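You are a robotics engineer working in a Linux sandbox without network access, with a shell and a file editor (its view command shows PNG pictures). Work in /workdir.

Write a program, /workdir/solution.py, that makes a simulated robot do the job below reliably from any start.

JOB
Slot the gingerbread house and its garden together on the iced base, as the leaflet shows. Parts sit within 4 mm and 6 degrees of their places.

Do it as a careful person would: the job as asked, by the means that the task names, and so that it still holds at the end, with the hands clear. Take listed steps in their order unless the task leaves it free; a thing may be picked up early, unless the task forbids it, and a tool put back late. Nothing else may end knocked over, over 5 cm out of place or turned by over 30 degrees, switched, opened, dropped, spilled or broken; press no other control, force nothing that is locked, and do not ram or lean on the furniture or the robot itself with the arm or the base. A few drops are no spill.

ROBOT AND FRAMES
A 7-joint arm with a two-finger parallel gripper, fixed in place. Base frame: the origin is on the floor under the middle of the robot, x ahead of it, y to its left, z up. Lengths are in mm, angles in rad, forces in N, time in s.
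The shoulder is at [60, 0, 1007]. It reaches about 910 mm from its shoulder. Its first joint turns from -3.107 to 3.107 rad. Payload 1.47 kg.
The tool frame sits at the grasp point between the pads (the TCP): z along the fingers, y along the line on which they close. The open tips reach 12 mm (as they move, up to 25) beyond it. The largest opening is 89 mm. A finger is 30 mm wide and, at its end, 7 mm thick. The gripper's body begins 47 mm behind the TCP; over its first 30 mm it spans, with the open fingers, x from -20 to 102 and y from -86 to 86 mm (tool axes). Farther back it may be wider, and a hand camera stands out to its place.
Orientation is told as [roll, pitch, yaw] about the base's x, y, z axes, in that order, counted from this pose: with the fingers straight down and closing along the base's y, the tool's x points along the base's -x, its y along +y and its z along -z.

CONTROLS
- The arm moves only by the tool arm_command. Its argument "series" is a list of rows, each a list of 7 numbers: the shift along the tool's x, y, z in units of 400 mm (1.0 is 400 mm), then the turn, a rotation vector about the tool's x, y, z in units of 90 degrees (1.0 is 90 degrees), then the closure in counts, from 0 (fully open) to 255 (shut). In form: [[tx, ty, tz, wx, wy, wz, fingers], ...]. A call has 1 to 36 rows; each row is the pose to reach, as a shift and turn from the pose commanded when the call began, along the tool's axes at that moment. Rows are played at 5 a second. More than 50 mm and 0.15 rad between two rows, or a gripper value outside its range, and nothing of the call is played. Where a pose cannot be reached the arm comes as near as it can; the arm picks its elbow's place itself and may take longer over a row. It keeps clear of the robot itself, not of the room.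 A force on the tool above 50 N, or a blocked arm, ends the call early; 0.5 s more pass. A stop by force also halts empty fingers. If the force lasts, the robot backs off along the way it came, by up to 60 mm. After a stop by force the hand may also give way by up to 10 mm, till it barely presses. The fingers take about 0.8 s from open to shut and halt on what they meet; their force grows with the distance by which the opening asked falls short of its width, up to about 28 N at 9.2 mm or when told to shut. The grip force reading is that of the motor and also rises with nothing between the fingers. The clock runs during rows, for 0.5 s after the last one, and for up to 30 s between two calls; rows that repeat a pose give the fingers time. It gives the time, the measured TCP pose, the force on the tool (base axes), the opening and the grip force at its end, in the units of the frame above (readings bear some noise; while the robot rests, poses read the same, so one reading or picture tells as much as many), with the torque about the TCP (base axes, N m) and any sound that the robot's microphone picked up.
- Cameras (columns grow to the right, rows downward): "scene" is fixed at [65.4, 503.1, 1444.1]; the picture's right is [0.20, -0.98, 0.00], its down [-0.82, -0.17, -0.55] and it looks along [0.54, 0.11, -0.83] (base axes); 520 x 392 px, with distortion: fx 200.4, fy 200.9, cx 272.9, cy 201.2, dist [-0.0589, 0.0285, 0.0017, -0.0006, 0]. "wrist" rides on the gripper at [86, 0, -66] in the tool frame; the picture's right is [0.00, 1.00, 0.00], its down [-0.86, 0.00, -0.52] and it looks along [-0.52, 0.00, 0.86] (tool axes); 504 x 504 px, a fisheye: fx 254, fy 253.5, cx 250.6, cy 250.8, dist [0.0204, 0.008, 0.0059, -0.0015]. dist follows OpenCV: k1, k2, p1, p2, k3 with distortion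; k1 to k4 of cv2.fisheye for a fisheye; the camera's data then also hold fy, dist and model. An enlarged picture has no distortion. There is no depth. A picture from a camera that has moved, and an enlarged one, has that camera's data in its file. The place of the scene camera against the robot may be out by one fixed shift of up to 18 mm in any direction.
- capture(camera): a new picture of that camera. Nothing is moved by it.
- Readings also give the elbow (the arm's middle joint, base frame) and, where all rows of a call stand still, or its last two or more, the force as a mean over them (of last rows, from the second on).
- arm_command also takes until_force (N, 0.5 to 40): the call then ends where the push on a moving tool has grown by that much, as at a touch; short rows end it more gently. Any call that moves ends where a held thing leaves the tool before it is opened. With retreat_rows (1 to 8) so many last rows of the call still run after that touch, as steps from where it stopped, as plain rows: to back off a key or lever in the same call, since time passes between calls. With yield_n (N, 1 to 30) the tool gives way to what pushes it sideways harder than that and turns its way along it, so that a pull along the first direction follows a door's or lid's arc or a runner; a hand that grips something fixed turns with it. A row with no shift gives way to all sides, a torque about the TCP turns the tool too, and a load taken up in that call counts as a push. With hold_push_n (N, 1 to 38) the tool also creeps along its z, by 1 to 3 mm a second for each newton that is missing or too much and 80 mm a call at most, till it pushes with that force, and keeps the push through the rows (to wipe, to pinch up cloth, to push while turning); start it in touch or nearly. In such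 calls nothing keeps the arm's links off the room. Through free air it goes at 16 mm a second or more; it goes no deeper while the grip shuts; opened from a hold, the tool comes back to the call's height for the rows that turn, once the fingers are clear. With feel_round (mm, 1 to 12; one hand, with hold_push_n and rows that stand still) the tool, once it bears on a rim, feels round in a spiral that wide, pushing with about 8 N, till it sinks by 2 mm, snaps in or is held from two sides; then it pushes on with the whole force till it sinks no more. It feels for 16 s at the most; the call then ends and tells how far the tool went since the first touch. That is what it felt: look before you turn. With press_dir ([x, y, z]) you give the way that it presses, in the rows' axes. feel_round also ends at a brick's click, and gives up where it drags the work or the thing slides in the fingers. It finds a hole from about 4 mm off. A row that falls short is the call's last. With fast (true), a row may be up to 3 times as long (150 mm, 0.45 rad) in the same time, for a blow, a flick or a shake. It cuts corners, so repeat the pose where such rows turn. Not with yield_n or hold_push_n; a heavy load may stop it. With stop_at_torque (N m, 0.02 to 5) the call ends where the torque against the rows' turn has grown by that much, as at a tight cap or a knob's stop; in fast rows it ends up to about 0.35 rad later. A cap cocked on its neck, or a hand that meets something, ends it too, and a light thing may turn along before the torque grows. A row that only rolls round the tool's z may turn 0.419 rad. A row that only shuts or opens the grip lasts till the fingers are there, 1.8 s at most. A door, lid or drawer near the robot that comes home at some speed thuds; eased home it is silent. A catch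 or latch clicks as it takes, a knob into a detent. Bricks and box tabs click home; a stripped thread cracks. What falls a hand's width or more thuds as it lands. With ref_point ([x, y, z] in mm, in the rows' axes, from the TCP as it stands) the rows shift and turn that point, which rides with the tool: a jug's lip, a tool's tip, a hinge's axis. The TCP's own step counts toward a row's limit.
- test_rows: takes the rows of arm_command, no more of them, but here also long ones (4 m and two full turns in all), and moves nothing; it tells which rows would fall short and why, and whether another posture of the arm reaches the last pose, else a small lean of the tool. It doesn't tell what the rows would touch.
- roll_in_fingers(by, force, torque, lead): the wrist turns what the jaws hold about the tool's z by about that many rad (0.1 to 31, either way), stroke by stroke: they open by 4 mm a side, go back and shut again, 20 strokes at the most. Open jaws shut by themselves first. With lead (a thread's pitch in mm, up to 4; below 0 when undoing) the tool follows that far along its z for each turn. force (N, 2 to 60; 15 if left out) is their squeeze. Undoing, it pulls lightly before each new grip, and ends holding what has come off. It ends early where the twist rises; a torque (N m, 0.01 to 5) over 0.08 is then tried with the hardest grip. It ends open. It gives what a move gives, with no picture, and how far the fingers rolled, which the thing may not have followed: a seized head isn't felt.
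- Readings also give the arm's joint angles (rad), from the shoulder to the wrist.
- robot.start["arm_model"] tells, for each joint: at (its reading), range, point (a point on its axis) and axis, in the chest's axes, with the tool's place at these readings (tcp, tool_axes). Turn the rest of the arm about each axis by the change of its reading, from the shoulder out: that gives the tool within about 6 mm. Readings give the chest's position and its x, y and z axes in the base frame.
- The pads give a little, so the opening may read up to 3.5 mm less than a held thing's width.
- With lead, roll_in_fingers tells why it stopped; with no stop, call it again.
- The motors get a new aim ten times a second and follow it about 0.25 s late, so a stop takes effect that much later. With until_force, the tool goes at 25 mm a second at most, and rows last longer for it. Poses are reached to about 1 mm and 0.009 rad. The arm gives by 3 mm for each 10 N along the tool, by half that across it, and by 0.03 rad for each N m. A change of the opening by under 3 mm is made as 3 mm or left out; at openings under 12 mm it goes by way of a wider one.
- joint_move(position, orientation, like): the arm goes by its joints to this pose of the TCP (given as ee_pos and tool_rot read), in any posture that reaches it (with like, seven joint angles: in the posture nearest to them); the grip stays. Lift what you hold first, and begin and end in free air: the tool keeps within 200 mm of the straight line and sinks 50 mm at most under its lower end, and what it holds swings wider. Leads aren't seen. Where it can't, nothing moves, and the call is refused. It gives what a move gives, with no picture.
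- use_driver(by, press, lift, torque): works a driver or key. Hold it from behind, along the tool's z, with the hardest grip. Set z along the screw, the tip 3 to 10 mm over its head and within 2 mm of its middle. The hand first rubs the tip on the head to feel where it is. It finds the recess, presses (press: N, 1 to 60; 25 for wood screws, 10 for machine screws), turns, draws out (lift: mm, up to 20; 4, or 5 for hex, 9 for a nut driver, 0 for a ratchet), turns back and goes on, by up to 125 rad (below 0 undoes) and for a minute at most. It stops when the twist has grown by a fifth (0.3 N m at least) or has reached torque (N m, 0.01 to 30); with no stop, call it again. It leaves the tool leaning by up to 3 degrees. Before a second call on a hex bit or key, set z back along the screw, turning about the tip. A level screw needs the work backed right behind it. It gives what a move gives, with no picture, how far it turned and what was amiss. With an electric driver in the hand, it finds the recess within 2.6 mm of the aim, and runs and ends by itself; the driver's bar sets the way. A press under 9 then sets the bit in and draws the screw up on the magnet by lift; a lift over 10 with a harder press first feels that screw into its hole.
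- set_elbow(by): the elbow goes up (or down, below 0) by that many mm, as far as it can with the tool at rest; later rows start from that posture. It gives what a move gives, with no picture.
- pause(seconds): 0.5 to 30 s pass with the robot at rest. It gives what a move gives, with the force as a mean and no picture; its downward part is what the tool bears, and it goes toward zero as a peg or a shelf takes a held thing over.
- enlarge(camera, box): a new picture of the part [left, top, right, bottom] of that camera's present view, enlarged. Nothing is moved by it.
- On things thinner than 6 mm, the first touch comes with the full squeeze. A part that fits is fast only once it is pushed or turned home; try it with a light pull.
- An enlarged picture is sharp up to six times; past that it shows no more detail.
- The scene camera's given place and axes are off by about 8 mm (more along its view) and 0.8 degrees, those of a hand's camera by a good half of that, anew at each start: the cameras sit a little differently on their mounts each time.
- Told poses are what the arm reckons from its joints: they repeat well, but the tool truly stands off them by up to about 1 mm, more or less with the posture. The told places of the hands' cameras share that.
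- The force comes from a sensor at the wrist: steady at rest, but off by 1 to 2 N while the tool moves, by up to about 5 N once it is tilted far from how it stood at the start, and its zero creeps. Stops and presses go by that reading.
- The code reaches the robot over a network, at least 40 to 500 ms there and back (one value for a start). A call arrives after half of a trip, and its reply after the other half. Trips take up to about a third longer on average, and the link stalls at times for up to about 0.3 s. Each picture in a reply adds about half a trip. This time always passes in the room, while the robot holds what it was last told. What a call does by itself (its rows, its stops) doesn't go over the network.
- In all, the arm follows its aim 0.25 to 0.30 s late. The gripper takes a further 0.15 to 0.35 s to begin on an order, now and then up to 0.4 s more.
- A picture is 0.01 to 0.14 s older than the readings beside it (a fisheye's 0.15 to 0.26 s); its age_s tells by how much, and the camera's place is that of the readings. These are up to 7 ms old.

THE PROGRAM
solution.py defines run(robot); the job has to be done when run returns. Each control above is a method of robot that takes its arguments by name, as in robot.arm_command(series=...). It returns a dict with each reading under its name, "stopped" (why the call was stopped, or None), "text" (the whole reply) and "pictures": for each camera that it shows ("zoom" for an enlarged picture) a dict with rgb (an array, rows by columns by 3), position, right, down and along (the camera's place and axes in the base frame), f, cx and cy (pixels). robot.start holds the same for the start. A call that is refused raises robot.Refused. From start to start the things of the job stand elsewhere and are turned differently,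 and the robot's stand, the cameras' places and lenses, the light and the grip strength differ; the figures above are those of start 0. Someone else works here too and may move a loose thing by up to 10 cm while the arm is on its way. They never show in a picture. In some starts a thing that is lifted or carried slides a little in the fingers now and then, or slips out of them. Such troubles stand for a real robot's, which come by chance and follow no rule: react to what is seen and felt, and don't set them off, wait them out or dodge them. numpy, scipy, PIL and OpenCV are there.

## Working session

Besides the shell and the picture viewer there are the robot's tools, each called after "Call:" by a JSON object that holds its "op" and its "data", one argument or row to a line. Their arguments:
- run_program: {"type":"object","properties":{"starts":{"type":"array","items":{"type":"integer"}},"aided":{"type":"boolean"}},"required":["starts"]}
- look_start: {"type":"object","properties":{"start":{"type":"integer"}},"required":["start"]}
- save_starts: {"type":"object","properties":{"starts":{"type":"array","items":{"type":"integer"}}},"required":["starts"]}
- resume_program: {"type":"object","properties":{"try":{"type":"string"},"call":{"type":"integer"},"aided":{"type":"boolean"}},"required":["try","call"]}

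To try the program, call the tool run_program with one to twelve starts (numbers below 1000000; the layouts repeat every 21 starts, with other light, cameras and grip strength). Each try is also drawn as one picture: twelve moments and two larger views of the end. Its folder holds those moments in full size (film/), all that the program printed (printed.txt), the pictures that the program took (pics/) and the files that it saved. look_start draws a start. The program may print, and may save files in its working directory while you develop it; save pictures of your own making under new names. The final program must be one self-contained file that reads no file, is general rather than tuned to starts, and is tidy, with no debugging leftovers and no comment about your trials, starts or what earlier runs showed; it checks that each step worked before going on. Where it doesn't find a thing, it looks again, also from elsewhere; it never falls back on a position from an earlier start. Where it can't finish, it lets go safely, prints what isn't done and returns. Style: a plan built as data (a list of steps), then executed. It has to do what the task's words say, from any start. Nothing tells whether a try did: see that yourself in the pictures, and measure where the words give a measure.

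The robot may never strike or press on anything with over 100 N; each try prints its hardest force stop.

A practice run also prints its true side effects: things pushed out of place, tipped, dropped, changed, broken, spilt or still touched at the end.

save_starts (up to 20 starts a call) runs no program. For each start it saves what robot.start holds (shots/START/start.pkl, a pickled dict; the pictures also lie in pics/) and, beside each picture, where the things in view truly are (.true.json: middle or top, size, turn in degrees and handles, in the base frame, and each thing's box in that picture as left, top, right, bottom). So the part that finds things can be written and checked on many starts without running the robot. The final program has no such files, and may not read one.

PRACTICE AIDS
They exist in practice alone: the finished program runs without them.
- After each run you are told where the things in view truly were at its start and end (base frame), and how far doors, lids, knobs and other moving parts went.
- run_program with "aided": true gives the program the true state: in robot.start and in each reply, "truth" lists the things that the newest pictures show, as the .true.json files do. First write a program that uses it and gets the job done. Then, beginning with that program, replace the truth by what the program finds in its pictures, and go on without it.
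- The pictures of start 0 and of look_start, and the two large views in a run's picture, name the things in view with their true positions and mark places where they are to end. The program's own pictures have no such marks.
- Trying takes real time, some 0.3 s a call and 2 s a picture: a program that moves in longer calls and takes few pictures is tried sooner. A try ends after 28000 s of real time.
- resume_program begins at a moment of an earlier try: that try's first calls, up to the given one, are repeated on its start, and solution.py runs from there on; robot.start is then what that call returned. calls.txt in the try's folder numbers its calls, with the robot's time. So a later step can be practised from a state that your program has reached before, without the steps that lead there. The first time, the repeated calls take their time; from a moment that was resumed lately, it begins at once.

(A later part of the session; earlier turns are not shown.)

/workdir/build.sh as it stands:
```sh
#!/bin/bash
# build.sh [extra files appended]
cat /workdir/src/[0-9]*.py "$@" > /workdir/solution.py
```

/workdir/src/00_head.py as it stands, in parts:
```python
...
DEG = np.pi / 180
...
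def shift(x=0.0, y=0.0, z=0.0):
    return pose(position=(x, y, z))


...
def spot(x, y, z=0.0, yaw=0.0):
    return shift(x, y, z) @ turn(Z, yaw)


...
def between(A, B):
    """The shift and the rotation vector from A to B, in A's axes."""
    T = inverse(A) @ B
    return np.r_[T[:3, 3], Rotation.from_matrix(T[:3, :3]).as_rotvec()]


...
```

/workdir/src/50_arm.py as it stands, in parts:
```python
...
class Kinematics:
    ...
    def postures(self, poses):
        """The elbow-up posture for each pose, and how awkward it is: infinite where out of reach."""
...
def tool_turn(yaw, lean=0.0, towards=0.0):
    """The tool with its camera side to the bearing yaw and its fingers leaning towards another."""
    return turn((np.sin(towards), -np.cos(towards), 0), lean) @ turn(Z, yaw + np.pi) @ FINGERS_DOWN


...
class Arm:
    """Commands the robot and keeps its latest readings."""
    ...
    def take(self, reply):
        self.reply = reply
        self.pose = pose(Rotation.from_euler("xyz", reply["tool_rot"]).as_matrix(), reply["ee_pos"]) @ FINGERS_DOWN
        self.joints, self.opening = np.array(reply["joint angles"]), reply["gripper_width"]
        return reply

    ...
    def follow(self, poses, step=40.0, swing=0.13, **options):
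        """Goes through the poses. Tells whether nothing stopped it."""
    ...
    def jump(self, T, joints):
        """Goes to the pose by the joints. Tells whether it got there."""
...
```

```bash
cd /workdir && cat src/50_arm.py src/60_plan.py src/65_grips.py; cat dev/S.py dev/lay.py dev/t7.py dev/ed.py dev/x8.py
```

```text
# ---------------------------------------------------------------------------------------------
# The arm
# ---------------------------------------------------------------------------------------------

FINGERS_DOWN = pose(np.diag([-1.0, 1.0, -1.0]))


class Trouble(Exception):
    """A step didn't go as planned."""


class Kinematics:
    """Forward and inverse kinematics, for many postures at once."""

    def __init__(self, start):
        model = start["arm_model"]
        chest = pose(np.array(start["chest axes"]).T, start["chest position"])
        self.zero = np.array(model["at"])
        self.low, self.high = np.array(model["range"]).T + [[0.15], [-0.15]]
        self.points = carry(chest, model["point"])
        self.axes = unit(np.array(model["axis"]) @ chest[:3, :3].T)
        self.tool = pose(Rotation.from_matrix(chest[:3, :3] @ np.array(model["tool_axes"]).T).as_matrix(),
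                         carry(chest, model["tcp"]))

    def forward(self, joints):
        turns = Rotation.from_rotvec((self.axes * (joints - self.zero)[..., None]).reshape(-1, 3))
        turns = turns.as_matrix().reshape(-1, 7, 3, 3)
        R, t = np.tile(np.eye(3), (len(joints), 1, 1)), np.zeros((len(joints), 3))
        points, axes = [], []
        for k in range(7):
            points.append(R @ self.points[k] + t)
            axes.append(R @ self.axes[k])
            R = R @ turns[:, k]
            t = points[-1] - R @ self.points[k]
        return R @ self.tool[:3, 3] + t, R @ self.tool[:3, :3], np.stack(points, 1), np.stack(axes, 1)

    def solve(self, poses, joints):
        """Postures for the poses, found from the given ones, and by how much each misses."""
        for k in range(30):
            tcp, axes_of_tool, points, axes = self.forward(joints)
            turns = Rotation.from_matrix(poses[:, :3, :3] @ axes_of_tool.transpose(0, 2, 1)).as_rotvec()
            error = np.concatenate([poses[:, :3, 3] - tcp, 200 * turns], 1)
            miss = np.linalg.norm(error, axis=1)
            loose = ((joints > self.low) & (joints < self.high)) | (k % 4 == 0)
            J = np.concatenate([np.cross(axes, tcp[:, None] - points), 200 * axes], 2)
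            J *= (loose * (1, 1, 0.3, 1, 1, 1, 1))[..., None]
            damped = J.transpose(0, 2, 1) @ J + (20 + 5 * miss)[:, None, None] * np.eye(6)
            step = (J @ np.linalg.solve(damped, error[..., None]))[..., 0] * (1, 1, 0.3, 1, 1, 1, 1)
            step *= np.minimum(1, 0.6 / (np.abs(step).max(1, keepdims=True) + 1e-9))
            joints = np.clip(joints + step, self.low, self.high)
        return joints, miss

    def outward(self, point):
        return unit((point - self.points[1]) * (1, 1, 0))

    def postures(self, poses):
        """The elbow-up posture for each pose, and how awkward it is: infinite where out of reach."""
        poses = np.reshape(poses, (-1, 4, 4))
        seeds = np.tile([0, 0.3, 0, 1.6, 0, 1.2, 0], (len(poses), 3, 1))
        seeds[..., 0] = bearing(self.outward(poses[:, :3, 3]).T)[:, None]
        seeds[..., 6] = (-2.1, 0, 2.1)
        joints, miss = self.solve(poses.repeat(3, 0), seeds.reshape(-1, 7))
        points = self.forward(joints)[2]
        stretch = np.linalg.norm(points[:, 5] - points[:, 1], axis=1)
        awkward = (4 * ramp(stretch, 610, 645) ** 2 + 2 * ramp(np.abs(joints[:, 6]), 2.5, 2.9)
                   + 3 * ramp(-joints[:, 5], -0.6, -0.2) + 2 * ramp(np.abs(joints[:, 4]), 1.0, 2.0) + joints[:, 2] ** 2)
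        awkward = np.where((miss < 1) & (stretch < 643), awkward, np.inf).reshape(-1, 3)
        return joints.reshape(-1, 3, 7)[np.arange(len(poses)), awkward.argmin(1)], awkward.min(1)


def tool_turn(yaw, lean=0.0, towards=0.0):
    """The tool with its camera side to the bearing yaw and its fingers leaning towards another."""
    return turn((np.sin(towards), -np.cos(towards), 0), lean) @ turn(Z, yaw + np.pi) @ FINGERS_DOWN


def yaw_and_lean(T):
    """Splits the tool's turn into a yaw and a lean that follows it, as a rotation vector."""
    lean = unit(np.cross(-Z, T[:3, 2])) * np.arccos(np.clip(-T[2, 2], -1, 1))
    return bearing((turn(lean, -1) @ T)[:3, 0]), lean


def steps_through(poses, step, swing):
    """The poses after the first, filled in and thinned out to even steps of at most that size."""
    moves = np.array([between(A, B) for A, B in zip(poses, poses[1:])])
    sizes = np.maximum(np.linalg.norm(moves[:, :3], axis=1) / step, np.linalg.norm(moves[:, 3:], axis=1) / swing)
    ends = np.cumsum(sizes + 1e-9)
    steps = []
    for along in np.linspace(0, ends[-1], int(np.ceil(ends[-1])) + 1)[1:]:
        k = min(np.searchsorted(ends, along), len(ends) - 1)
        steps.append(poses[k] @ twist(moves[k] * (1 - (ends[k] - along) / (sizes[k] + 1e-9))))
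    return steps


class Arm:
    """Commands the robot and keeps its latest readings."""

    def __init__(self, robot):
        self.robot, self.kinematics = robot, Kinematics(robot.start)
        self.take(robot.start)
        self.closure = self.counts(self.opening)

    def take(self, reply):
        self.reply = reply
        self.pose = pose(Rotation.from_euler("xyz", reply["tool_rot"]).as_matrix(), reply["ee_pos"]) @ FINGERS_DOWN
        self.joints, self.opening = np.array(reply["joint angles"]), reply["gripper_width"]
        return reply

    @staticmethod
    def counts(opening):
        return int(np.interp(opening, [0, 22.4, 30, 47.3, 88.8], [255, 190, 170, 120, 0]))

    def rows(self, poses):
        scale = np.r_[[400] * 3, [np.pi / 2] * 3]
        return [(between(self.pose, T) / scale).tolist() + [self.closure] for T in poses]

    def stretches(self, poses):
        """How many of the poses one call can take."""
        within = [apart(self.pose, T)[1] < 2.6 and np.abs(between(self.pose, T)[:3]).max() < 400 for T in poses[:36]]
        return (within + [False]).index(False)

    def follow(self, poses, step=40.0, swing=0.13, **options):
        """Goes through the poses. Tells whether nothing stopped it."""
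        poses = steps_through([self.pose] + list(poses), step, swing)
        while poses:
            count = max(1, self.stretches(poses))
            if self.take(self.robot.arm_command(series=self.rows(poses[:count]), **options))["stopped"]:
                return False
            poses = poses[count:] and steps_through([self.pose] + poses[count:], step * 1.02, swing * 1.02)
        return True

    def fingers(self, opening):
        self.closure = self.counts(opening)
        self.take(self.robot.arm_command(series=self.rows([self.pose])))

    def jump(self, T, joints):
        """Goes to the pose by the joints. Tells whether it got there."""
        angles = Rotation.from_matrix((T @ FINGERS_DOWN)[:3, :3]).as_euler("xyz")
        try:
            self.take(self.robot.joint_move(position=T[:3, 3].tolist(), orientation=angles.tolist(),
                                            like=joints.tolist()))
        except self.robot.Refused:
            return False
        return apart(self.pose, T)[0] < 5

    def sweep(self, start, goal, windings):
        """Poses round the robot from the start to the goal, with whole turns added to the tool's yaw."""
        centre = self.kinematics.points[1] * (1, 1, 0)
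        ends = []
        for T in (start, goal):
            x, y, z = T[:3, 3] - centre
            yaw, lean = yaw_and_lean(T)
            ends.append([np.hypot(x, y), np.arctan2(y, x), z, yaw, *lean])
        ends[1][3] = ends[0][3] + wrap(ends[1][3] - ends[0][3]) + 2 * np.pi * windings
        return [spot(*(centre + (radius * np.cos(angle), radius * np.sin(angle), z))) @ turn(lean, 1) @ tool_turn(yaw)
                for radius, angle, z, yaw, *lean in np.linspace(*ends, 25)]

    def windings(self, goal, joints):
        """The whole turns to add to the tool's yaw, so that the wrist ends as in that posture."""
        tcp, axes, _, _ = self.kinematics.forward(np.linspace(self.joints, joints, 30))
        yaws = np.unwrap([yaw_and_lean(pose(R, p))[0] for R, p in zip(axes, tcp)])
        return round((yaws[-1] - yaws[0] - wrap(yaw_and_lean(goal)[0] - yaw_and_lean(self.pose)[0])) / (2 * np.pi))


# ---------------------------------------------------------------------------------------------
# The plan
# ---------------------------------------------------------------------------------------------

# A pinch: the point between the pads, the line on which they close, the width, and what it costs.
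Pinch = namedtuple("Pinch", "point axis width cost")
Kind = namedtuple("Kind", "name shape colour symmetries pinches")
Step = namedtuple("Step", "kind label place entry board stock")

AS_IS = (np.eye(4),)
EITHER_WAY = (np.eye(4), turn(Z, np.pi))


def by_faces(shape, width=THICK, pitch=5):
    """Pinches across the faces of a flat part."""
    points = np.array(list(product(np.arange(-60, 61, pitch), [0], np.arange(2, 108, pitch))), float)
    return [Pinch(point, Y, width, 0) for point in points[shape.distance(points) < -1]]


def round_about(heights, width, angles=range(0, 180, 15), cost=0):
    """Pinches across the z axis of a round part."""
    return [Pinch(Z * z, turn(Z, angle * DEG)[:3, 0], width, cost) for z in heights for angle in angles]


WALLS = Kind("side wall", WALL, BROWN, EITHER_WAY, by_faces(WALL))
DOORS = Kind("door", DOOR, CHOCOLATE, EITHER_WAY, by_faces(DOOR))
GABLES = Kind("gable", GABLE, BROWN, EITHER_WAY, by_faces(GABLE))
SNOWMEN = Kind("snowman", SNOWMAN, RED, AS_IS, round_about([38], 23, range(-30, 31, 15)))
ROOFS = Kind("roof panel", ROOF, BROWN, EITHER_WAY, round_about([13], 18))
CHIMNEYS = Kind("chimney", CHIMNEY, BROWN, EITHER_WAY, round_about([30], 31.6, [0]) + round_about([30], 27.6, [90]))
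DARK_TREES = Kind("dark tree half", DARK_TREE, DARK_GREEN, EITHER_WAY, by_faces(DARK_TREE))
LIGHT_TREES = Kind("light tree half", LIGHT_TREE, LIGHT_GREEN, EITHER_WAY, by_faces(LIGHT_TREE))
CANES = Kind("candy cane", CANE, RED, AS_IS, by_faces(CANE, 8))
FENCES = Kind("fence", FENCE, BROWN, EITHER_WAY, by_faces(FENCE))


def in_slot(x, y, degrees=0):
    return spot(x, y, -DEPTH, degrees * DEG)


def on_slope(side):
    return shift(35.6 * side, 40, 79.55 - DEPTH) @ turn(Y, SLOPE * side)


# The leaflet's steps. Places are in the base's frame, the stock is where the kit holds the part,
# and the entry is how far over its place a part first meets what takes it.
PLAN = [
    Step(WALLS, "left side wall", in_slot(-45, 40, 90), 11, "rack", in_slot(66, -60)),
    Step(WALLS, "right side wall", in_slot(45, 40, 90), 11, "rack", in_slot(-66, -60)),
    Step(DOORS, "door", in_slot(0, -12), 11, "rack", in_slot(0, -235)),
    Step(GABLES, "back gable", in_slot(0, 80), 62, "rack", in_slot(66, 0)),
    Step(GABLES, "front gable", in_slot(0, 0), 62, "rack", in_slot(-66, 0)),
    Step(SNOWMEN, "snowman", in_slot(-112, 70), 11, None, None),
    Step(ROOFS, "left roof panel", on_slope(-1), 9, "tray", shift(-64)),
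    Step(ROOFS, "right roof panel", on_slope(1), 9, "tray", shift(64)),
    Step(CHIMNEYS, "chimney", shift(0, 40, 103.7 - DEPTH), 6, "tray", shift(0, -177)),
    Step(DARK_TREES, "left dark tree half", in_slot(-102, -35), 11, "rack", in_slot(-34, -120)),
    Step(DARK_TREES, "right dark tree half", in_slot(102, -35), 11, "rack", in_slot(-100, -120)),
    Step(LIGHT_TREES, "left light tree half", in_slot(-102, -35, 90), 66, "rack", in_slot(34, -120)),
    Step(LIGHT_TREES, "right light tree half", in_slot(102, -35, 90), 66, "rack", in_slot(100, -120)),
    Step(CANES, "left candy cane", in_slot(-34, -58, 180), 11, "tray", in_slot(-95.5, -113)),
    Step(CANES, "right candy cane", in_slot(34, -58), 11, "tray", in_slot(-35.5, -113)),
    Step(FENCES, "left fence", in_slot(-78, -94), 11, "rack", in_slot(66, -180)),
    Step(FENCES, "right fence", in_slot(78, -94), 11, "rack", in_slot(-66, -180)),
]


# ---------------------------------------------------------------------------------------------
# Choosing a grip
# ---------------------------------------------------------------------------------------------

# A transfer: the tool's pose on the part, the part's width there, and where the part is to go.
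Transfer = namedtuple("Transfer", "grip width goal cost")

STANDOFF = 45.0
GRIPS = {}


def gap_for(width):
    """The opening with which the fingers pass a part of that width."""
    return int(min(89, width + 10))


def grips_of(kind):
    """Every way to hold a part: the tool's poses in the part's frame, the widths and the costs."""
    if kind.name in GRIPS:
        return GRIPS[kind.name]
    shape, poses, widths, costs = kind.shape, [], [], []
    rolls = np.array([turn(Y, angle * DEG) for angle in range(0, 360, 10)])
    for point, axis, width, cost in kind.pinches:
        tip = fingertip(width)
        bites = [(0, 12)] if width < 10 else list(product((-8, -4, 0, 4, 8), (5, 8, 12, 16, 20)))
        for side, (offset, bite) in product((1, -1), bites):
            down = -Z if abs(axis[2]) < 0.9 else X
            across = unit(np.cross(side * axis, down))
            turned = pose(np.c_[across, side * axis, np.cross(across, side * axis)], point) @ rolls
            poses.append(turned @ shift(-offset, 0, bite - tip))
            widths += [width] * len(rolls)
            costs += [cost] * len(rolls)
    poses, widths, costs = np.concatenate(poses), np.array(widths, float), np.array(costs, float)
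    pads = np.array(list(product(np.arange(-13.5, 14, 3), (-0.5, 0.5), np.arange(-38.5, 0, 3))))
    for width in np.unique(widths):
        same = widths == width
        points = pads * (1, width, 1) + Z * fingertip(width)
        touch = shape.distance(carry_many(poses[same], points)) < 1.0
        area = 9 * np.minimum(touch[:, pads[:, 1] < 0].sum(1), touch[:, pads[:, 1] > 0].sum(1))
        contact = touch @ points / np.maximum(touch.sum(1), 1)[:, None]
        middle = carry_many(np.linalg.inv(poses[same]), shape.points.mean(0, keepdims=True))[:, 0]
        lever = np.abs(carry_many(poses[same], contact[:, None])[:, 0, 0] - shape.points[:, 0].mean())
        costs[same] += (1.5 * np.log(600 / np.clip(area, 1, 600)) + 1e3 * (area < 18) + lever / 20
                        + np.abs(contact[:, 0]) / 15 + 1.5 * ramp(-middle[:, 0], 0, 15))
    GRIPS[kind.name] = poses[costs < 1e3], widths[costs < 1e3], costs[costs < 1e3]
    return GRIPS[kind.name]


def lean_of(poses):
    return np.arccos(np.clip(-poses[..., 2, 2], -1, 1))


def crowding(room):
    """What it costs to pass things with so little room."""
    return np.where(room < 1.5, np.inf, 3 * ramp(-room, -6, -1.5) ** 2)


def choose_transfer(kinematics, part, goals, entry, scenery, patience=4000):
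    """The best grip that takes the part from where it is to one of the goals, or None."""
    grips, widths, costs = grips_of(part.kind)
    which, grip = (index.ravel() for index in np.indices((len(goals), len(grips))))
    picks, puts = part.pose @ grips[grip], np.array(goals)[which] @ grips[grip]
    leans = np.stack([lean_of(picks), lean_of(puts)])
    costs = costs[grip] + ((leans / (32 * DEG)) ** 2).sum(0)
    order = np.flatnonzero(leans.max(0) < 66 * DEG)
    order = order[np.argsort(costs[order])][:patience]
    others = [body for body in scenery if body is not part]
    alone = [Body("", part.shape, np.eye(4))]
    best = None
    for batch in np.array_split(order, len(order) // 60 + 1):
        if best is not None and costs[batch[0]] > best.cost:
            break
        for width in np.unique(widths[grip[batch]]):
            rest = batch[widths[grip[batch]] == width]
            open_hand = hand(gap_for(width))[1]
            raised = np.array(goals)[which] @ shift(z=entry + 8) @ grips[grip]
            checks = [lambda k: crowding(clearance(open_hand, grips[grip[k]], alone, 3) * 2),
                      lambda k: crowding(clearance(open_hand, puts[k], others, 6)),
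                      lambda k: crowding(clearance(open_hand, picks[k], others, 6)),
                      lambda k: np.maximum(*(kinematics.postures(T)[1] for T in (picks[k], shift(z=30) @ picks[k]))),
                      lambda k: np.maximum(*(kinematics.postures(T)[1] for T in (puts[k], raised[k])))]
            checks += [lambda k, poses=poses, back=back:
                       crowding(clearance(open_hand, poses[k] @ shift(z=-back), others, 3) * 2)
                       for poses in (picks, puts) for back in (STANDOFF / 2, STANDOFF)]
            for check in checks:
                if len(rest):
                    costs[rest] += check(rest)
                    rest = rest[costs[rest] < (np.inf if best is None else best.cost)]
            if len(rest):
                k = rest[costs[rest].argmin()]
                best = Transfer(grips[grip[k]], width, goals[which[k]], costs[k])
    return best


class Part(Body):
    """A part of the kit."""

    def __init__(self, step, local, parent=None):
        super().__init__(step.label, step.kind.shape, local, parent)
        self.kind = step.kind


"""offline helpers on top of the sources"""
import glob,sys,os,json,pickle,time
for _f in sorted(glob.glob('/workdir/src/[0-9]*.py')): exec(compile(open(_f).read(),_f,'exec'),globals())
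sys.path.insert(0,'/workdir')
from mont import mont
np.set_printoptions(precision=2,suppress=True,linewidth=200)
def loadpic(f):
    d=json.load(open(f[:-4]+'.json'))
    for k in ('position','right','down','along','dist'):
        if k in d: d[k]=np.array(d[k],float)
    d['rgb']=cv2.imread(f)[...,::-1].copy(); d['file']=f; return d
def loadrun(r,kind=''):
    return [loadpic(f) for f in sorted(glob.glob(f'/workdir/runs/{r}/pics/*{kind}.png'),key=lambda f:int(os.path.basename(f).split('_')[0]))]
MOUNT0=pose(Rotation.from_matrix(np.array([[0,1,0],[-0.8557,0,-0.5175],[-0.5175,0,0.8557]]).T).as_matrix(),[86.15,0.1,-66.4])
def wview(pic,cam,w=89):
    tool=Frame(told_pose(pic)@inverse(MOUNT0)); return View(pic,cam,tool,Body('hand',hand(int(round(w)))[0],np.eye(4),tool))
def draw(view,outlines,s=1.0):
    im=cv2.resize(np.ascontiguousarray(view.picture['rgb'][...,::-1]),None,fx=s,fy=s,interpolation=cv2.INTER_CUBIC)
    for o in outlines:
        if o.view is not view: continue
        u=view.project(carry(o.body.pose,o.points)); m=o.matched() if o.places is not None else np.zeros(len(u))
        for k,(p,g) in enumerate(zip(u,m)):
            cv2.circle(im,tuple(np.round(((p+.5)*s-.5)*4).astype(int).tolist()),4,(255,255,0) if g>.3 else (255,0,255),-1,cv2.LINE_AA,2)
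    return im
def ortho(view,T,x0,x1,y0,y1,s):
    xs=np.arange(x0,x1,1/s)+.5/s; ys=np.arange(y1,y0,-1/s)-.5/s
    A,B=np.meshgrid(xs,ys); u=view.project(carry(T,np.stack([A,B,0*A],-1))).astype(np.float32)
    return cv2.remap(np.ascontiguousarray(view.picture['rgb'][...,::-1]),u[...,0],u[...,1],cv2.INTER_CUBIC)
def grid(im,x0,x1,y0,y1,s,step=10,lab=20):
    ov=im.copy()
    for x in range(int(np.ceil(x0/step))*step,int(x1)+1,step):
        u=int(round((x-x0)*s-.5)); cv2.line(ov,(u,0),(u,im.shape[0]),(255,255,0),1)
    for y in range(int(np.ceil(y0/step))*step,int(y1)+1,step):
        v=int(round((y1-y)*s-.5)); cv2.line(ov,(0,v),(im.shape[1],v),(255,255,0),1)
    im=cv2.addWeighted(ov,0.3,im,0.7,0)
    for x in range(int(np.ceil(x0/lab))*lab,int(x1)+1,lab): cv2.putText(im,str(x),(int((x-x0)*s)+1,12),0,0.4,(0,255,255),1)
    for y in range(int(np.ceil(y0/lab))*lab,int(y1)+1,lab): cv2.putText(im,str(y),(1,int((y1-y)*s)-2),0,0.4,(0,255,255),1)
    return im
exec(open('/workdir/dev/S.py').read())
def layout(i):
    st=pickle.load(open(f'/workdir/shots/{i}/start.pkl','rb'))
    t=json.load(open(f'/workdir/shots/{i}/pics/000_scene.true.json'))['things']
    g=lambda n:[x for x in t if x['name']==n]
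    b=g('iced house base')[0]; base=Body('base',BASE,spot(*b['centre'][:2],760,b['yaw']*DEG))
    G=g('gingerbread gable'); rack=Body('rack',RACK,spot(*np.mean([x['centre'][:2] for x in G],0),760,G[0]['yaw']*DEG))
    G=g('gingerbread roof panel'); tray=Body('tray',TRAY,spot(*np.mean([x['centre'][:2] for x in G],0),760,G[0]['yaw']*DEG))
    return st,dict(base=base,rack=rack,tray=tray,table=Body('table',TABLE,shift(z=740)))
exec(open('/workdir/dev/lay.py').read())
for i in map(int,sys.argv[1:]):
    st,B=layout(i); K=Kinematics(st); print('start',i)
    parts=[Part(s,s.stock,B[s.board]) if s.board else Part(s,B['tray'].pose@spot(170,-100,-20,1)) for s in PLAN]
    for s,p in zip(PLAN,parts):
        t0=time.time(); tr=choose_transfer(K,p,[B['base'].pose@s.place@y for y in s.kind.symmetries],s.entry,list(B.values())+parts)
        if tr is None: print('  ',s.label,'NONE r=%.0f'%np.hypot(*(p.position[:2]-[60,0])),'%.1fs'%(time.time()-t0))
        elif len(sys.argv)==2 or tr.cost>7: print('  ',s.label,tr.grip[:3,3].round(),'x',tr.grip[:3,0].round(1),'lean %.0f %.0f'%(lean_of(p.pose@tr.grip)/DEG,lean_of(tr.goal@tr.grip)/DEG),'cost %.1f'%tr.cost,'r=%.0f'%np.hypot(*(p.position[:2]-[60,0])),'%.1fs'%(time.time()-t0))
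        p.put(B['base'].pose@s.place,B['base'])
def sub(f,a,b,n=1):
    f='/workdir/src/'+f; s=open(f).read(); assert s.count(a)>=1,(f,a); assert n!=1 or s.count(a)==1,(f,a,s.count(a)); open(f,'w').write(s.replace(a,b))
def run(robot):
    arm=Arm(robot); K=arm.kinematics; np.set_printoptions(precision=2,suppress=True)
    t=robot.start['truth']; t=t['things'] if isinstance(t,dict) else t
    g=lambda n:[x for x in t if x['name']==n]
    b=g('iced house base')[0]; base=spot(*b['centre'][:2],760,b['yaw']*DEG)
    G=g('gingerbread gable'); rack=spot(*np.mean([x['centre'][:2] for x in G],0),760,G[0]['yaw']*DEG)
    arm.fingers(0)
    def go(T):
        q,a=K.postures(T); w=arm.windings(T,q[0]); P=arm.sweep(arm.pose,T,w); t0=arm.reply['t']; ok=arm.follow(P)
        print('go',ok,w,q[0],arm.joints,apart(arm.pose,T),arm.reply['t']-t0)
    for name,F,y in (('rack',rack,-265),('base',base,-115)):
        T=F@shift(0,y-22,10)@tool_turn(0)
        if name=='rack':
            H=shift(z=300)@T; q,a=K.postures(H); print('jump',arm.jump(H,q[0]),arm.joints,q[0],arm.reply['t'])
        go(shift(z=150)@T); arm.follow([T],step=20,until_force=6)
        p0=arm.pose
        for k in range(3):
            ok=arm.follow([F@shift(0,y-22+10*(k+1),10)@tool_turn(0)],step=2,until_force=12)
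            print(name,ok,between(F,arm.pose)[:3],arm.reply['ft_force'],arm.reply['stopped'],arm.reply['tool_rot'])
            if not ok: break
        arm.follow([T,shift(z=150)@T])
    print(robot.test_rows(series=arm.rows([arm.pose@shift(x=10)])))
```

View /workdir/start0/pics/000_scene.png

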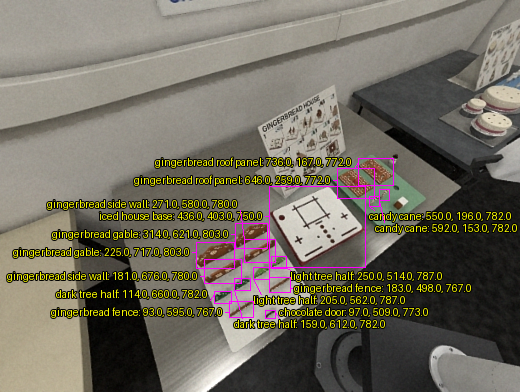

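```bash
cd /workdir && ls -t v | head -70; ls runs; ls runs/010_start7; cat shots/0/pics/000_scene.true.json | head -c 3000; cat mont.py
```

```text
a.png
b.png
cam0.pkl
wr.png
sc.png
cal0.npy
002_start0
003_start0
004_start0
005_start0
006_start0
007_start0
008_start0
009_start1
010_start7
calls.txt
film
film.png
pics
printed.txt
solution.py
{"time_s": 0.0, "things": [{"name": "iced house base", "centre": [436.0, 403.0, 750.0], "size": [280.0, 230.0, 21.0], "yaw": -50.0, "tilt": 0, "foot_top_z": [740.0, 761.0], "box": [269, 186, 365, 267]}, {"name": "gingerbread side wall", "centre": [181.0, 676.0, 780.0], "size": [112.0, 6.0, 62.0], "yaw": -47.0, "tilt": 0, "foot_top_z": [749.0, 811.0], "box": [204, 259, 241, 283]}, {"name": "gingerbread gable", "centre": [225.0, 717.0, 803.0], "size": [120.0, 6.0, 108.0], "yaw": -47.0, "tilt": 0, "foot_top_z": [749.0, 857.0], "box": [196, 242, 234, 268]}, {"name": "dark tree half", "centre": [114.0, 660.0, 782.0], "size": [54.0, 6.0, 66.0], "yaw": -47.0, "tilt": 0, "foot_top_z": [749.0, 815.0], "box": [214, 291, 231, 303]}, {"name": "light tree half", "centre": [205.0, 562.0, 787.0], "size": [54.0, 6.0, 76.0], "yaw": -47.0, "tilt": 0, "foot_top_z": [749.0, 825.0], "box": [253, 267, 269, 279]}, {"name": "gingerbread fence", "centre": [93.0, 595.0, 767.0], "size": [70.0, 6.0, 36.0], "yaw": -47.0, "tilt": 0, "foot_top_z": [749.0, 785.0], "box": [229, 301, 253, 317]}, {"name": "gingerbread roof panel", "centre": [646.0, 259.0, 772.0], "size": [90.0, 124.0, 24.0], "yaw": -46.0, "tilt": 0, "foot_top_z": [760.0, 784.0], "box": [337, 168, 374, 198]}, {"name": "candy cane", "centre": [550.0, 196.0, 782.0], "size": [28.0, 8.0, 66.0], "yaw": -46.0, "tilt": 2, "foot_top_z": [748.0, 816.0], "box": [369, 196, 379, 206]}, {"name": "gingerbread side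 wall", "centre": [271.0, 580.0, 780.0], "size": [112.0, 6.0, 62.0], "yaw": -47.0, "tilt": 0, "foot_top_z": [749.0, 811.0], "box": [244, 239, 275, 262]}, {"name": "gingerbread gable", "centre": [314.0, 621.0, 803.0], "size": [120.0, 6.0, 108.0], "yaw": -47.0, "tilt": 0, "foot_top_z": [749.0, 857.0], "box": [235, 223, 267, 248]}, {"name": "dark tree half", "centre": [159.0, 612.0, 782.0], "size": [54.0, 6.0, 66.0], "yaw": -47.0, "tilt": 0, "foot_top_z": [749.0, 815.0], "box": [234, 278, 250, 290]}, {"name": "light tree half", "centre": [250.0, 514.0, 787.0], "size": [54.0, 6.0, 76.0], "yaw": -47.0, "tilt": 0, "foot_top_z": [749.0, 825.0], "box": [271, 256, 286, 268]}, {"name": "gingerbread fence", "centre": [183.0, 498.0, 767.0], "size": [70.0, 6.0, 36.0], "yaw": -47.0, "tilt": 0, "foot_top_z": [749.0, 785.0], "box": [269, 277, 290, 292]}, {"name": "gingerbread roof panel", "centre": [736.0, 167.0, 772.0], "size": [90.0, 124.0, 24.0], "yaw": -46.0, "tilt": 0, "foot_top_z": [760.0, 784.0], "box": [358, 158, 393, 185]}, {"name": "candy cane", "centre": [592.0, 153.0, 782.0], "size": [28.0, 8.0, 66.0], "yaw": -46.0, "tilt": 2, "foot_top_z": [748.0, 816.0], "box": [379, 189, 389, 200]}, {"name": "chocolate door", "centre": [97.0, 509.0, 773.0], "size": [30.0, 6.0, 49.0], "yaw": -47.0, "tilt": 0, "foot_top_z": [749.0, 798.0], "box": [265, 310, 275, 318]}]}import sys,cv2,numpy as np
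def mont(files,out,cols=2,scale=1.0):
    ims=[cv2.imread(f) if isinstance(f,str) else f for f in files]
    ims=[cv2.resize(i,None,fx=scale,fy=scale,interpolation=cv2.INTER_CUBIC if scale>1 else cv2.INTER_AREA) for i in ims]
    h=max(i.shape[0] for i in ims); w=max(i.shape[1] for i in ims)
    rows=(len(ims)+cols-1)//cols
    M=np.zeros((rows*h,cols*w,3),np.uint8)
    for k,i in enumerate(ims):
        M[k//cols*h:k//cols*h+i.shape[0],k%cols*w:k%cols*w+i.shape[1]]=i
    cv2.imwrite(out,M)
if __name__=='__main__':
    mont(sys.argv[4:],sys.argv[1],int(sys.argv[2]),float(sys.argv[3]))
```

```bash
cd /workdir && for r in runs/*; do echo $r $(ls $r/pics 2>/dev/null| grep -c png); done; ls runs/002_start0/pics | grep png | tr '\n' ' '; ls runs/003_start0/pics | grep png | tr '\n' ' '; cat dev/t6.py dev/t5.py dev/t4.py; python3 mont.py v/a.png 4 0.9 shots/{0,1,2,3,4,5,6,7,8,9,10}/pics/000_scene.png
```

```text
runs/002_start0 11
runs/003_start0 36
runs/004_start0 53
runs/005_start0 27
runs/006_start0 0
runs/007_start0 15
runs/008_start0 15
runs/009_start1 4
runs/010_start7 2
000_scene.png 000_wrist.png 001_zoom.png 002_zoom.png 003_zoom.png 004_zoom.png 005_zoom.png 006_zoom.png 007_zoom.png 008_zoom.png 009_zoom.png 000_scene.png 000_wrist.png 002_wrist.png 003_zoom.png 004_zoom.png 005_zoom.png 006_zoom.png 007_zoom.png 008_zoom.png 010_zoom.png 011_zoom.png 012_zoom.png 013_zoom.png 014_zoom.png 015_zoom.png 018_wrist.png 019_zoom.png 020_zoom.png 021_zoom.png 022_zoom.png 023_zoom.png 026_zoom.png 027_zoom.png 028_zoom.png 029_zoom.png 030_zoom.png 033_zoom.png 034_zoom.png 035_zoom.png 036_zoom.png 037_zoom.png 040_zoom.png 041_zoom.png 042_zoom.png 043_zoom.png 044_zoom.png exec(open('/workdir/dev/S.py').read())
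st=pickle.load(open('shots/0/start.pkl','rb')); K=Kinematics(st)
P=[spot(r*.7+60,r*.7,810)@tool_turn(y*DEG,l*DEG,45*DEG) for r,y,l in [(500,45,0),(500,135,0),(500,225,0),(500,-45,0),(720,45,0),(820,45,20),(820,45,35),(500,45,-40),(600,45,50),(600,225,50)]]
t0=time.time(); q,a=K.postures(P); print(time.time()-t0); print(np.c_[q,a])
cl,bl=pickle.load(open('v/cam0.pkl','rb')); cam=Camera(cl)
sc=st['pictures']['scene']; scam=Camera(np.eye(4)); scam.gains=grey_gains(sc['rgb']); sv=View(sc,scam,Frame(told_pose(sc)),Body('h',hand(89)[0],shift(z=3000)))
base=Body('b',BASE,bl); s_,Tb=vote([sv],BASE_MARKS,740); Tb=Tb@shift(z=20)
sv.carrier.local=told_pose(sc); scam.local=inverse(told_pose(sc))@shift(*(bl[:3,3]-Tb[:3,3]))@told_pose(sc)
tray=Body('t',TRAY,spot(692.11,211.64,759,-45.87*DEG)); rack=Body('r',RACK,spot(270.9,667.75,759,-47.13*DEG))
B=[base,tray]+[Body('g',s,shift(x,y,-11),rack) for s,x,y in [(GABLE,-66,0),(GABLE,66,0),(FENCE,66,-180),(FENCE,-66,-180)]]
F=Fit([sv],B,{scam:freedom(15,1)},B,15,{scam:np.eye(4)}); print(between(np.eye(4),scam.local),F.support(base))
L=pickle.load(open('runs/007_start0/log.pkl','rb')); ims=[]
for l in [L[0],L[2],L[4],L[5],L[6]]:
    T=pose(l['R'],l['p']); h=Body('h',hand(round(l['w']))[1],T); v=View(l['pic'],scam,Frame(told_pose(l['pic'])),h)
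    im=l['pic']['rgb'][...,::-1].copy(); u=v.project(carry(T,h.shape.points))
    ims.append((im,u,l['tag']))
L=pickle.load(open('runs/005_start0/log.pkl','rb'))
for l in [L[0],L[2],L[3]]:
    v=wview(l['pic'],cam,l['w']); p=carry(v.hand.pose,v.hand.shape.points); p=p[unit(carry(inverse(v.pose),p))[:,2]>.2]; ims.append((l['pic']['rgb'][...,::-1].copy(),v.project(p),''))
out=[]
for im,u,t in ims:
    im=(255*(im/255)**.6).astype(np.uint8)
    for p in u: cv2.circle(im,tuple(np.clip(p,-999,999).round().astype(int).tolist()),0,(255,0,255),-1)
    out.append(im)
mont(out,'v/a.png',4,.96)
exec(open('/workdir/dev/S.py').read())
ims=[]
for i in range(11):
    st=pickle.load(open(f'shots/{i}/start.pkl','rb')); sc=st['pictures']['scene']; wr=st['pictures']['wrist']
    if i==0: print({k:v for k,v in wr.items() if k!='rgb'},st['ee_pos'],st['tool_rot'])
    c=Camera(told_pose(sc)); c.gains=grey_gains(sc['rgb']); sv=View(sc,c,Frame(np.eye(4)),None)
    c=Camera(MOUNT0); c.gains=grey_gains(wr['rgb']); wv=wview(wr,c)
    t={x['name']:x for x in json.load(open(f'shots/{i}/pics/000_scene.true.json'))['things']}; b=t['iced house base']
    im=sc['rgb'][...,::-1].copy(); out=[]
    for n,M,kw in [('base',BASE_MARKS,{}),('rack',RACK_MARKS,{}),('tray',TRAY_MARKS,{}),('leaf',LEAFLET_MARKS,dict(ink_width=100,blur=6))]:
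        t0=time.time(); s,T=vote([sv],M,740,**kw); out.append('%s %.2f'%(n,s))
        if n=='base':
            out.append(str(np.r_[T[:2,3]-b['centre'][:2],wrap(bearing(T[:3,0])-b['yaw']*DEG)/DEG].round()))
            s2,T2=vote([wv],M,740); out.append('wr %.2f '%s2+str(np.r_[T2[:2,3]-b['centre'][:2],wrap(bearing(T2[:3,0])-b['yaw']*DEG)/DEG].round()))
        for (c,w,p) in M: cv2.circle(im,tuple(sv.project(carry(T,p)).round().astype(int).tolist()),1,(255,0,255) if w>0 else (255,255,0),-1)
    print(i,*out,'%.1fs'%(time.time()-t0)); ims.append(im)
mont(ims,'v/a.png',4,.95)
exec(open('/workdir/dev/S.py').read())
cl,bl=pickle.load(open('v/cam0.pkl','rb')); cam=Camera(cl); cam.gains=np.array([1.04,.98,.99])
L8=pickle.load(open('runs/008_start0/log.pkl','rb')); v=wview(L8[6]['pic'],cam)
tray=spot(692.11,211.64,758.35,-45.87*DEG)
T=tray@shift(-35.3,-112.84,-11.5)@turn(Y,1*DEG)@UPRIGHT
b=(-10,30,0,70); im1=grid(ortho(v,T,*b,12),*b,12,2,10)
leaf=Body('leaf',LEAFLET,spot(676.5,419,740,np.arctan2(290-548,805-548)))
sc=loadpic('shots/0/pics/000_scene.png'); sv=View(sc,Camera(told_pose(sc)),Frame(np.eye(4)),Body('h',hand(89)[0],shift(z=3000)))
L=pickle.load(open('runs/003_start0/log.pkl','rb'))
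V=[wview(l['pic'],cam) for l in [L[0],L8[11],L8[10]]]+[wview(p,cam) for p in [loadrun('004_start0')[i] for i in (2,7,41)]]+[sv]
b=(-220,220,-30,390); T=leaf.pose@turn(X,65*DEG)
ims=[grid(ortho(v,T,*b,1.1),*b,1.1,20,40) for v in V]
mont(ims,'v/b.png',4,1); cv2.imwrite('v/a.png',im1)
for i in range(11):
    t=json.load(open(f'shots/{i}/pics/000_scene.true.json'))['things']; print(i,[(x['name'][-5:],x['centre'],x['yaw']) for x in t if x['name'] in('iced house base','chocolate door','sugar snowman')])
def ray(i,u,v): p=carry(T,[u/1.1-220,390-v/1.1,0]); o=V[i].pose[:3,3]; return o,unit(p-o)
def tri(*rs):
    A=sum(np.eye(3)-np.outer(d,d) for o,d in rs); return np.linalg.solve(A,sum((np.eye(3)-np.outer(d,d))@o for o,d in rs))
TR=tri(ray(0,420,103),ray(1,326,98),ray(6,393,33)); BR=tri(ray(0,458,389),ray(1,398,379),ray(6,440,347),ray(3,446,390))
o,d=ray(6,40,427); BL=o+d*(BR[2]-o[2])/d[2]
print(TR,BR,BL,np.linalg.norm(TR-BR),np.linalg.norm(BR-BL),np.arcsin(unit(TR-BR)[2])/DEG,bearing(BR-BL)/DEG)
ex=unit(BR-BL); ey=unit(TR-BR); ey=unit(ey-ex*(ex@ey)); T=pose(np.c_[ex,ey,np.cross(ex,ey)],(BL+BR)/2); print(T)
b=(-220,220,-30,390)
mont([grid(ortho(V[i],T,*b,1.5),*b,1.5,20,40) for i in (0,1,6)],'v/b.png',3,1)
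def ray(i,u,v): p=carry(T,[u/1.5-220,390-v/1.5,0]); o=V[i].pose[:3,3]; return o,unit(p-o)
Q=np.array([tri(ray(0,*a),ray(1,*b)) for a,b in [((499,513),(536,519)),((182,386),(243,393)),((471,146),(523,147)),((178,229),(239,235)),((300,592),(334,604)),((556,248),(600,250))]])
c=Q.mean(0); n=np.linalg.svd(Q-c)[2][2]; n*=np.sign(n[2]); print(Q,(Q-c)@n,n,np.arccos(n[2])/DEG)
ex=unit(np.cross(Z,n)); ey=np.cross(n,ex); o=c-ey*(c[2]-740)/ey[2]; T=pose(np.c_[ex,ey,n],o); print(T,bearing(ex)/DEG)
b=(-280,200,-30,370)
mont([grid(ortho(V[i],T,*b,1.35),*b,1.35,20,40) for i in (0,1,6)],'v/b.png',3,1)
```

View /workdir/v/a.png

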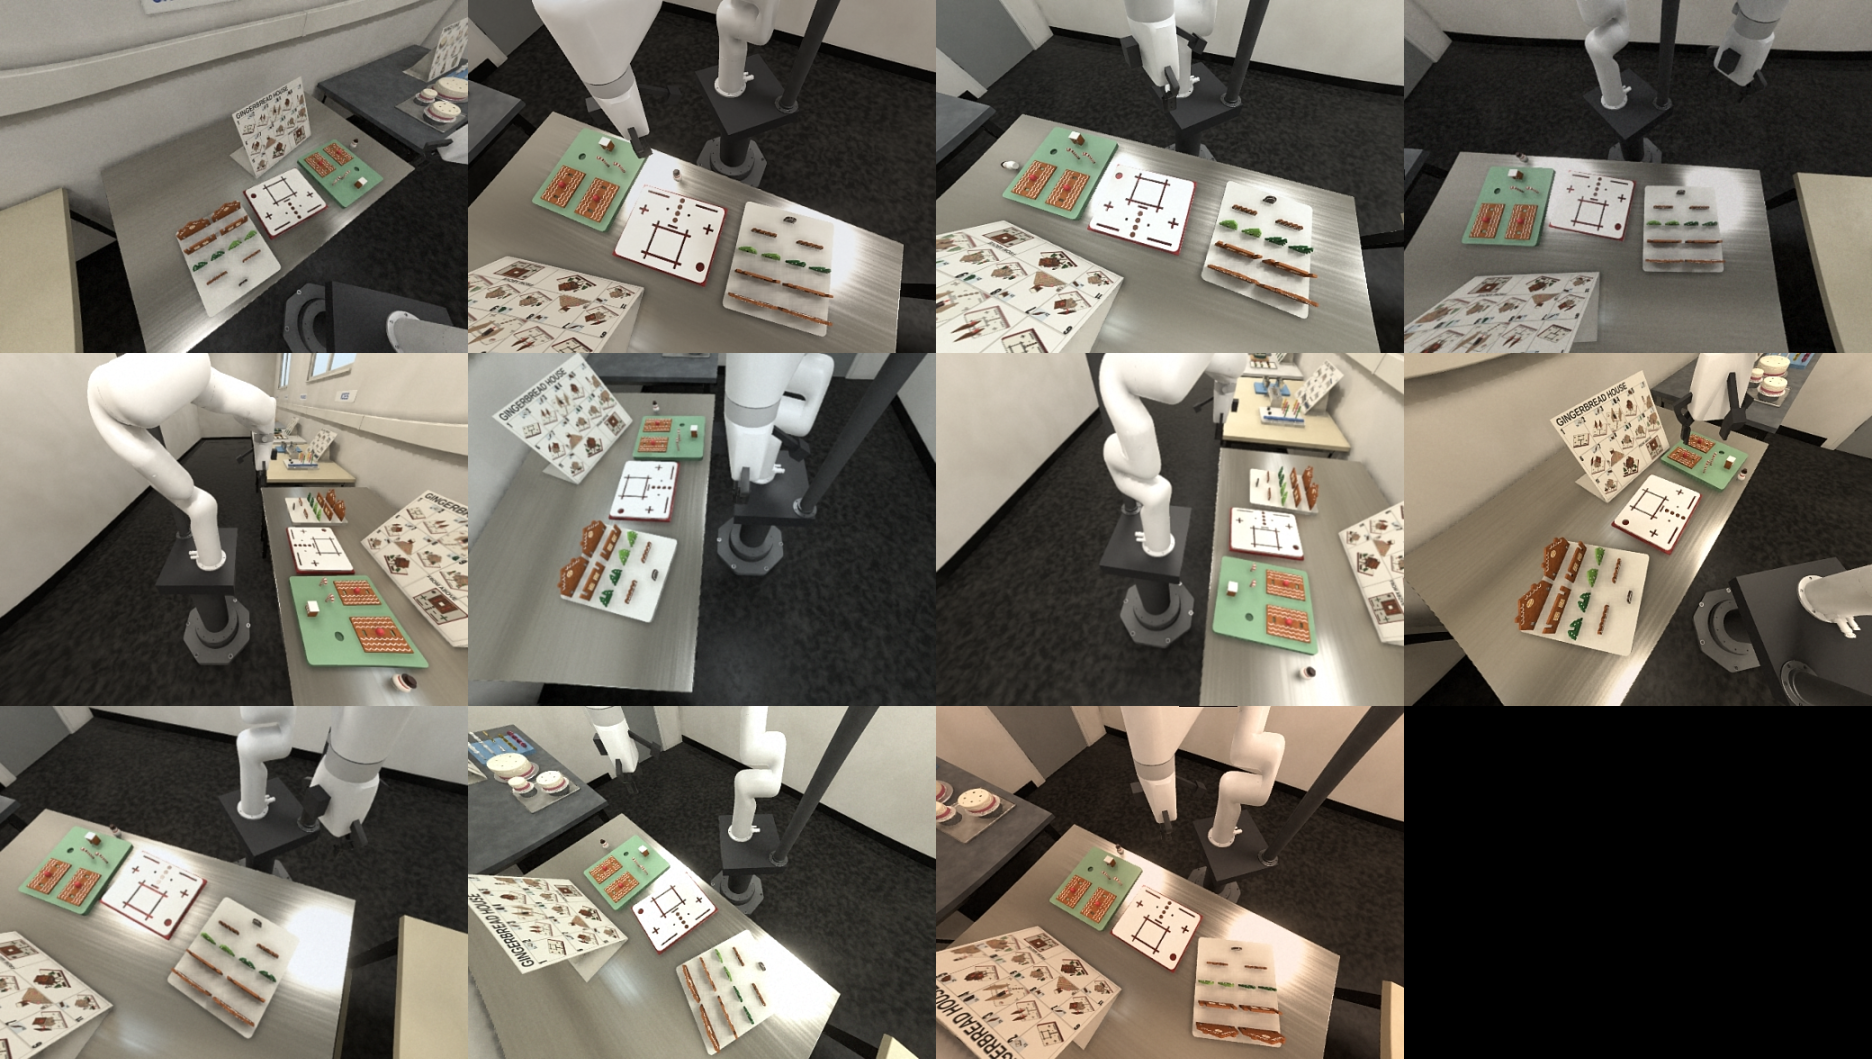

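```bash
cd /workdir && cat > dev/x9.py <<'E'
def run(robot):
    arm=Arm(robot); K=arm.kinematics; np.set_printoptions(precision=2,suppress=True,linewidth=200)
    T=spot(420,400,1000)@tool_turn(45*DEG+np.pi); q,a=K.postures(T); arm.jump(T,q[0]); arm.follow([shift(z=-60)@T]); robot.pause(seconds=1)
    def raw(rows):
        arm.take(robot.arm_command(series=[[r[0]/400,r[1]/400,r[2]/400,r[3]/90,r[4]/90,r[5]/90,0] for r in rows]))
    def rel(P): s=between(P,arm.pose); return np.r_[s[:3],s[3:]/DEG]
    for ax in (1,0,5):
        P=arm.pose; out=[]
        for sg in [1]*8+[-1]*10:
            r=np.zeros(6); r[ax]=sg*(0.2 if ax<3 else 0.1); raw([r]*2); out.append(rel(P)[ax])
        print('small',ax,np.array(out))
    for ax in (1,0,5):
        P=arm.pose; out=[]
        for sg in [1,1,1,-1,-1,-1,1,-1,1,-1]:
            r=np.zeros(6); r[ax]=sg*(1 if ax<3 else 0.5); raw([r]*2); out.append(rel(P)[ax])
        print('1mm',ax,np.array(out))
    P=arm.pose
    for dz,dy in [(4,0),(4,.3),(4,.3),(4,-.3),(-4,0),(-4,0),(4,0)]:
        raw([[0,dy*k/3,dz*k/3,0,0,0] for k in (1,2,3,3)]); print('z',dz,dy,rel(P))
    P=arm.pose
    for d in (0,.2,.2,.2,-.2,-.2,-.2):
        raw([[3,3,-3,0,0,1],[3,3,-3,0,0,1],[d,d,0,0,0,d/2],[d,d,0,0,0,d/2]]); print('exc',d,rel(P))
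    P=arm.pose
    for d in (0,.2,.2,.2,-.2,-.2,-.2):
        raw([[s+d,s+d,0,0,0,(s+d)/2] for s in (2,-1.6,1.2,-.9,.6,-.3,0,0)]); print('dither',d,rel(P))
    P=arm.pose; arm.take(robot.pause(seconds=2)); print('pause',rel(P))
E
./build.sh dev/x9.py
```

```text
(no output)
```

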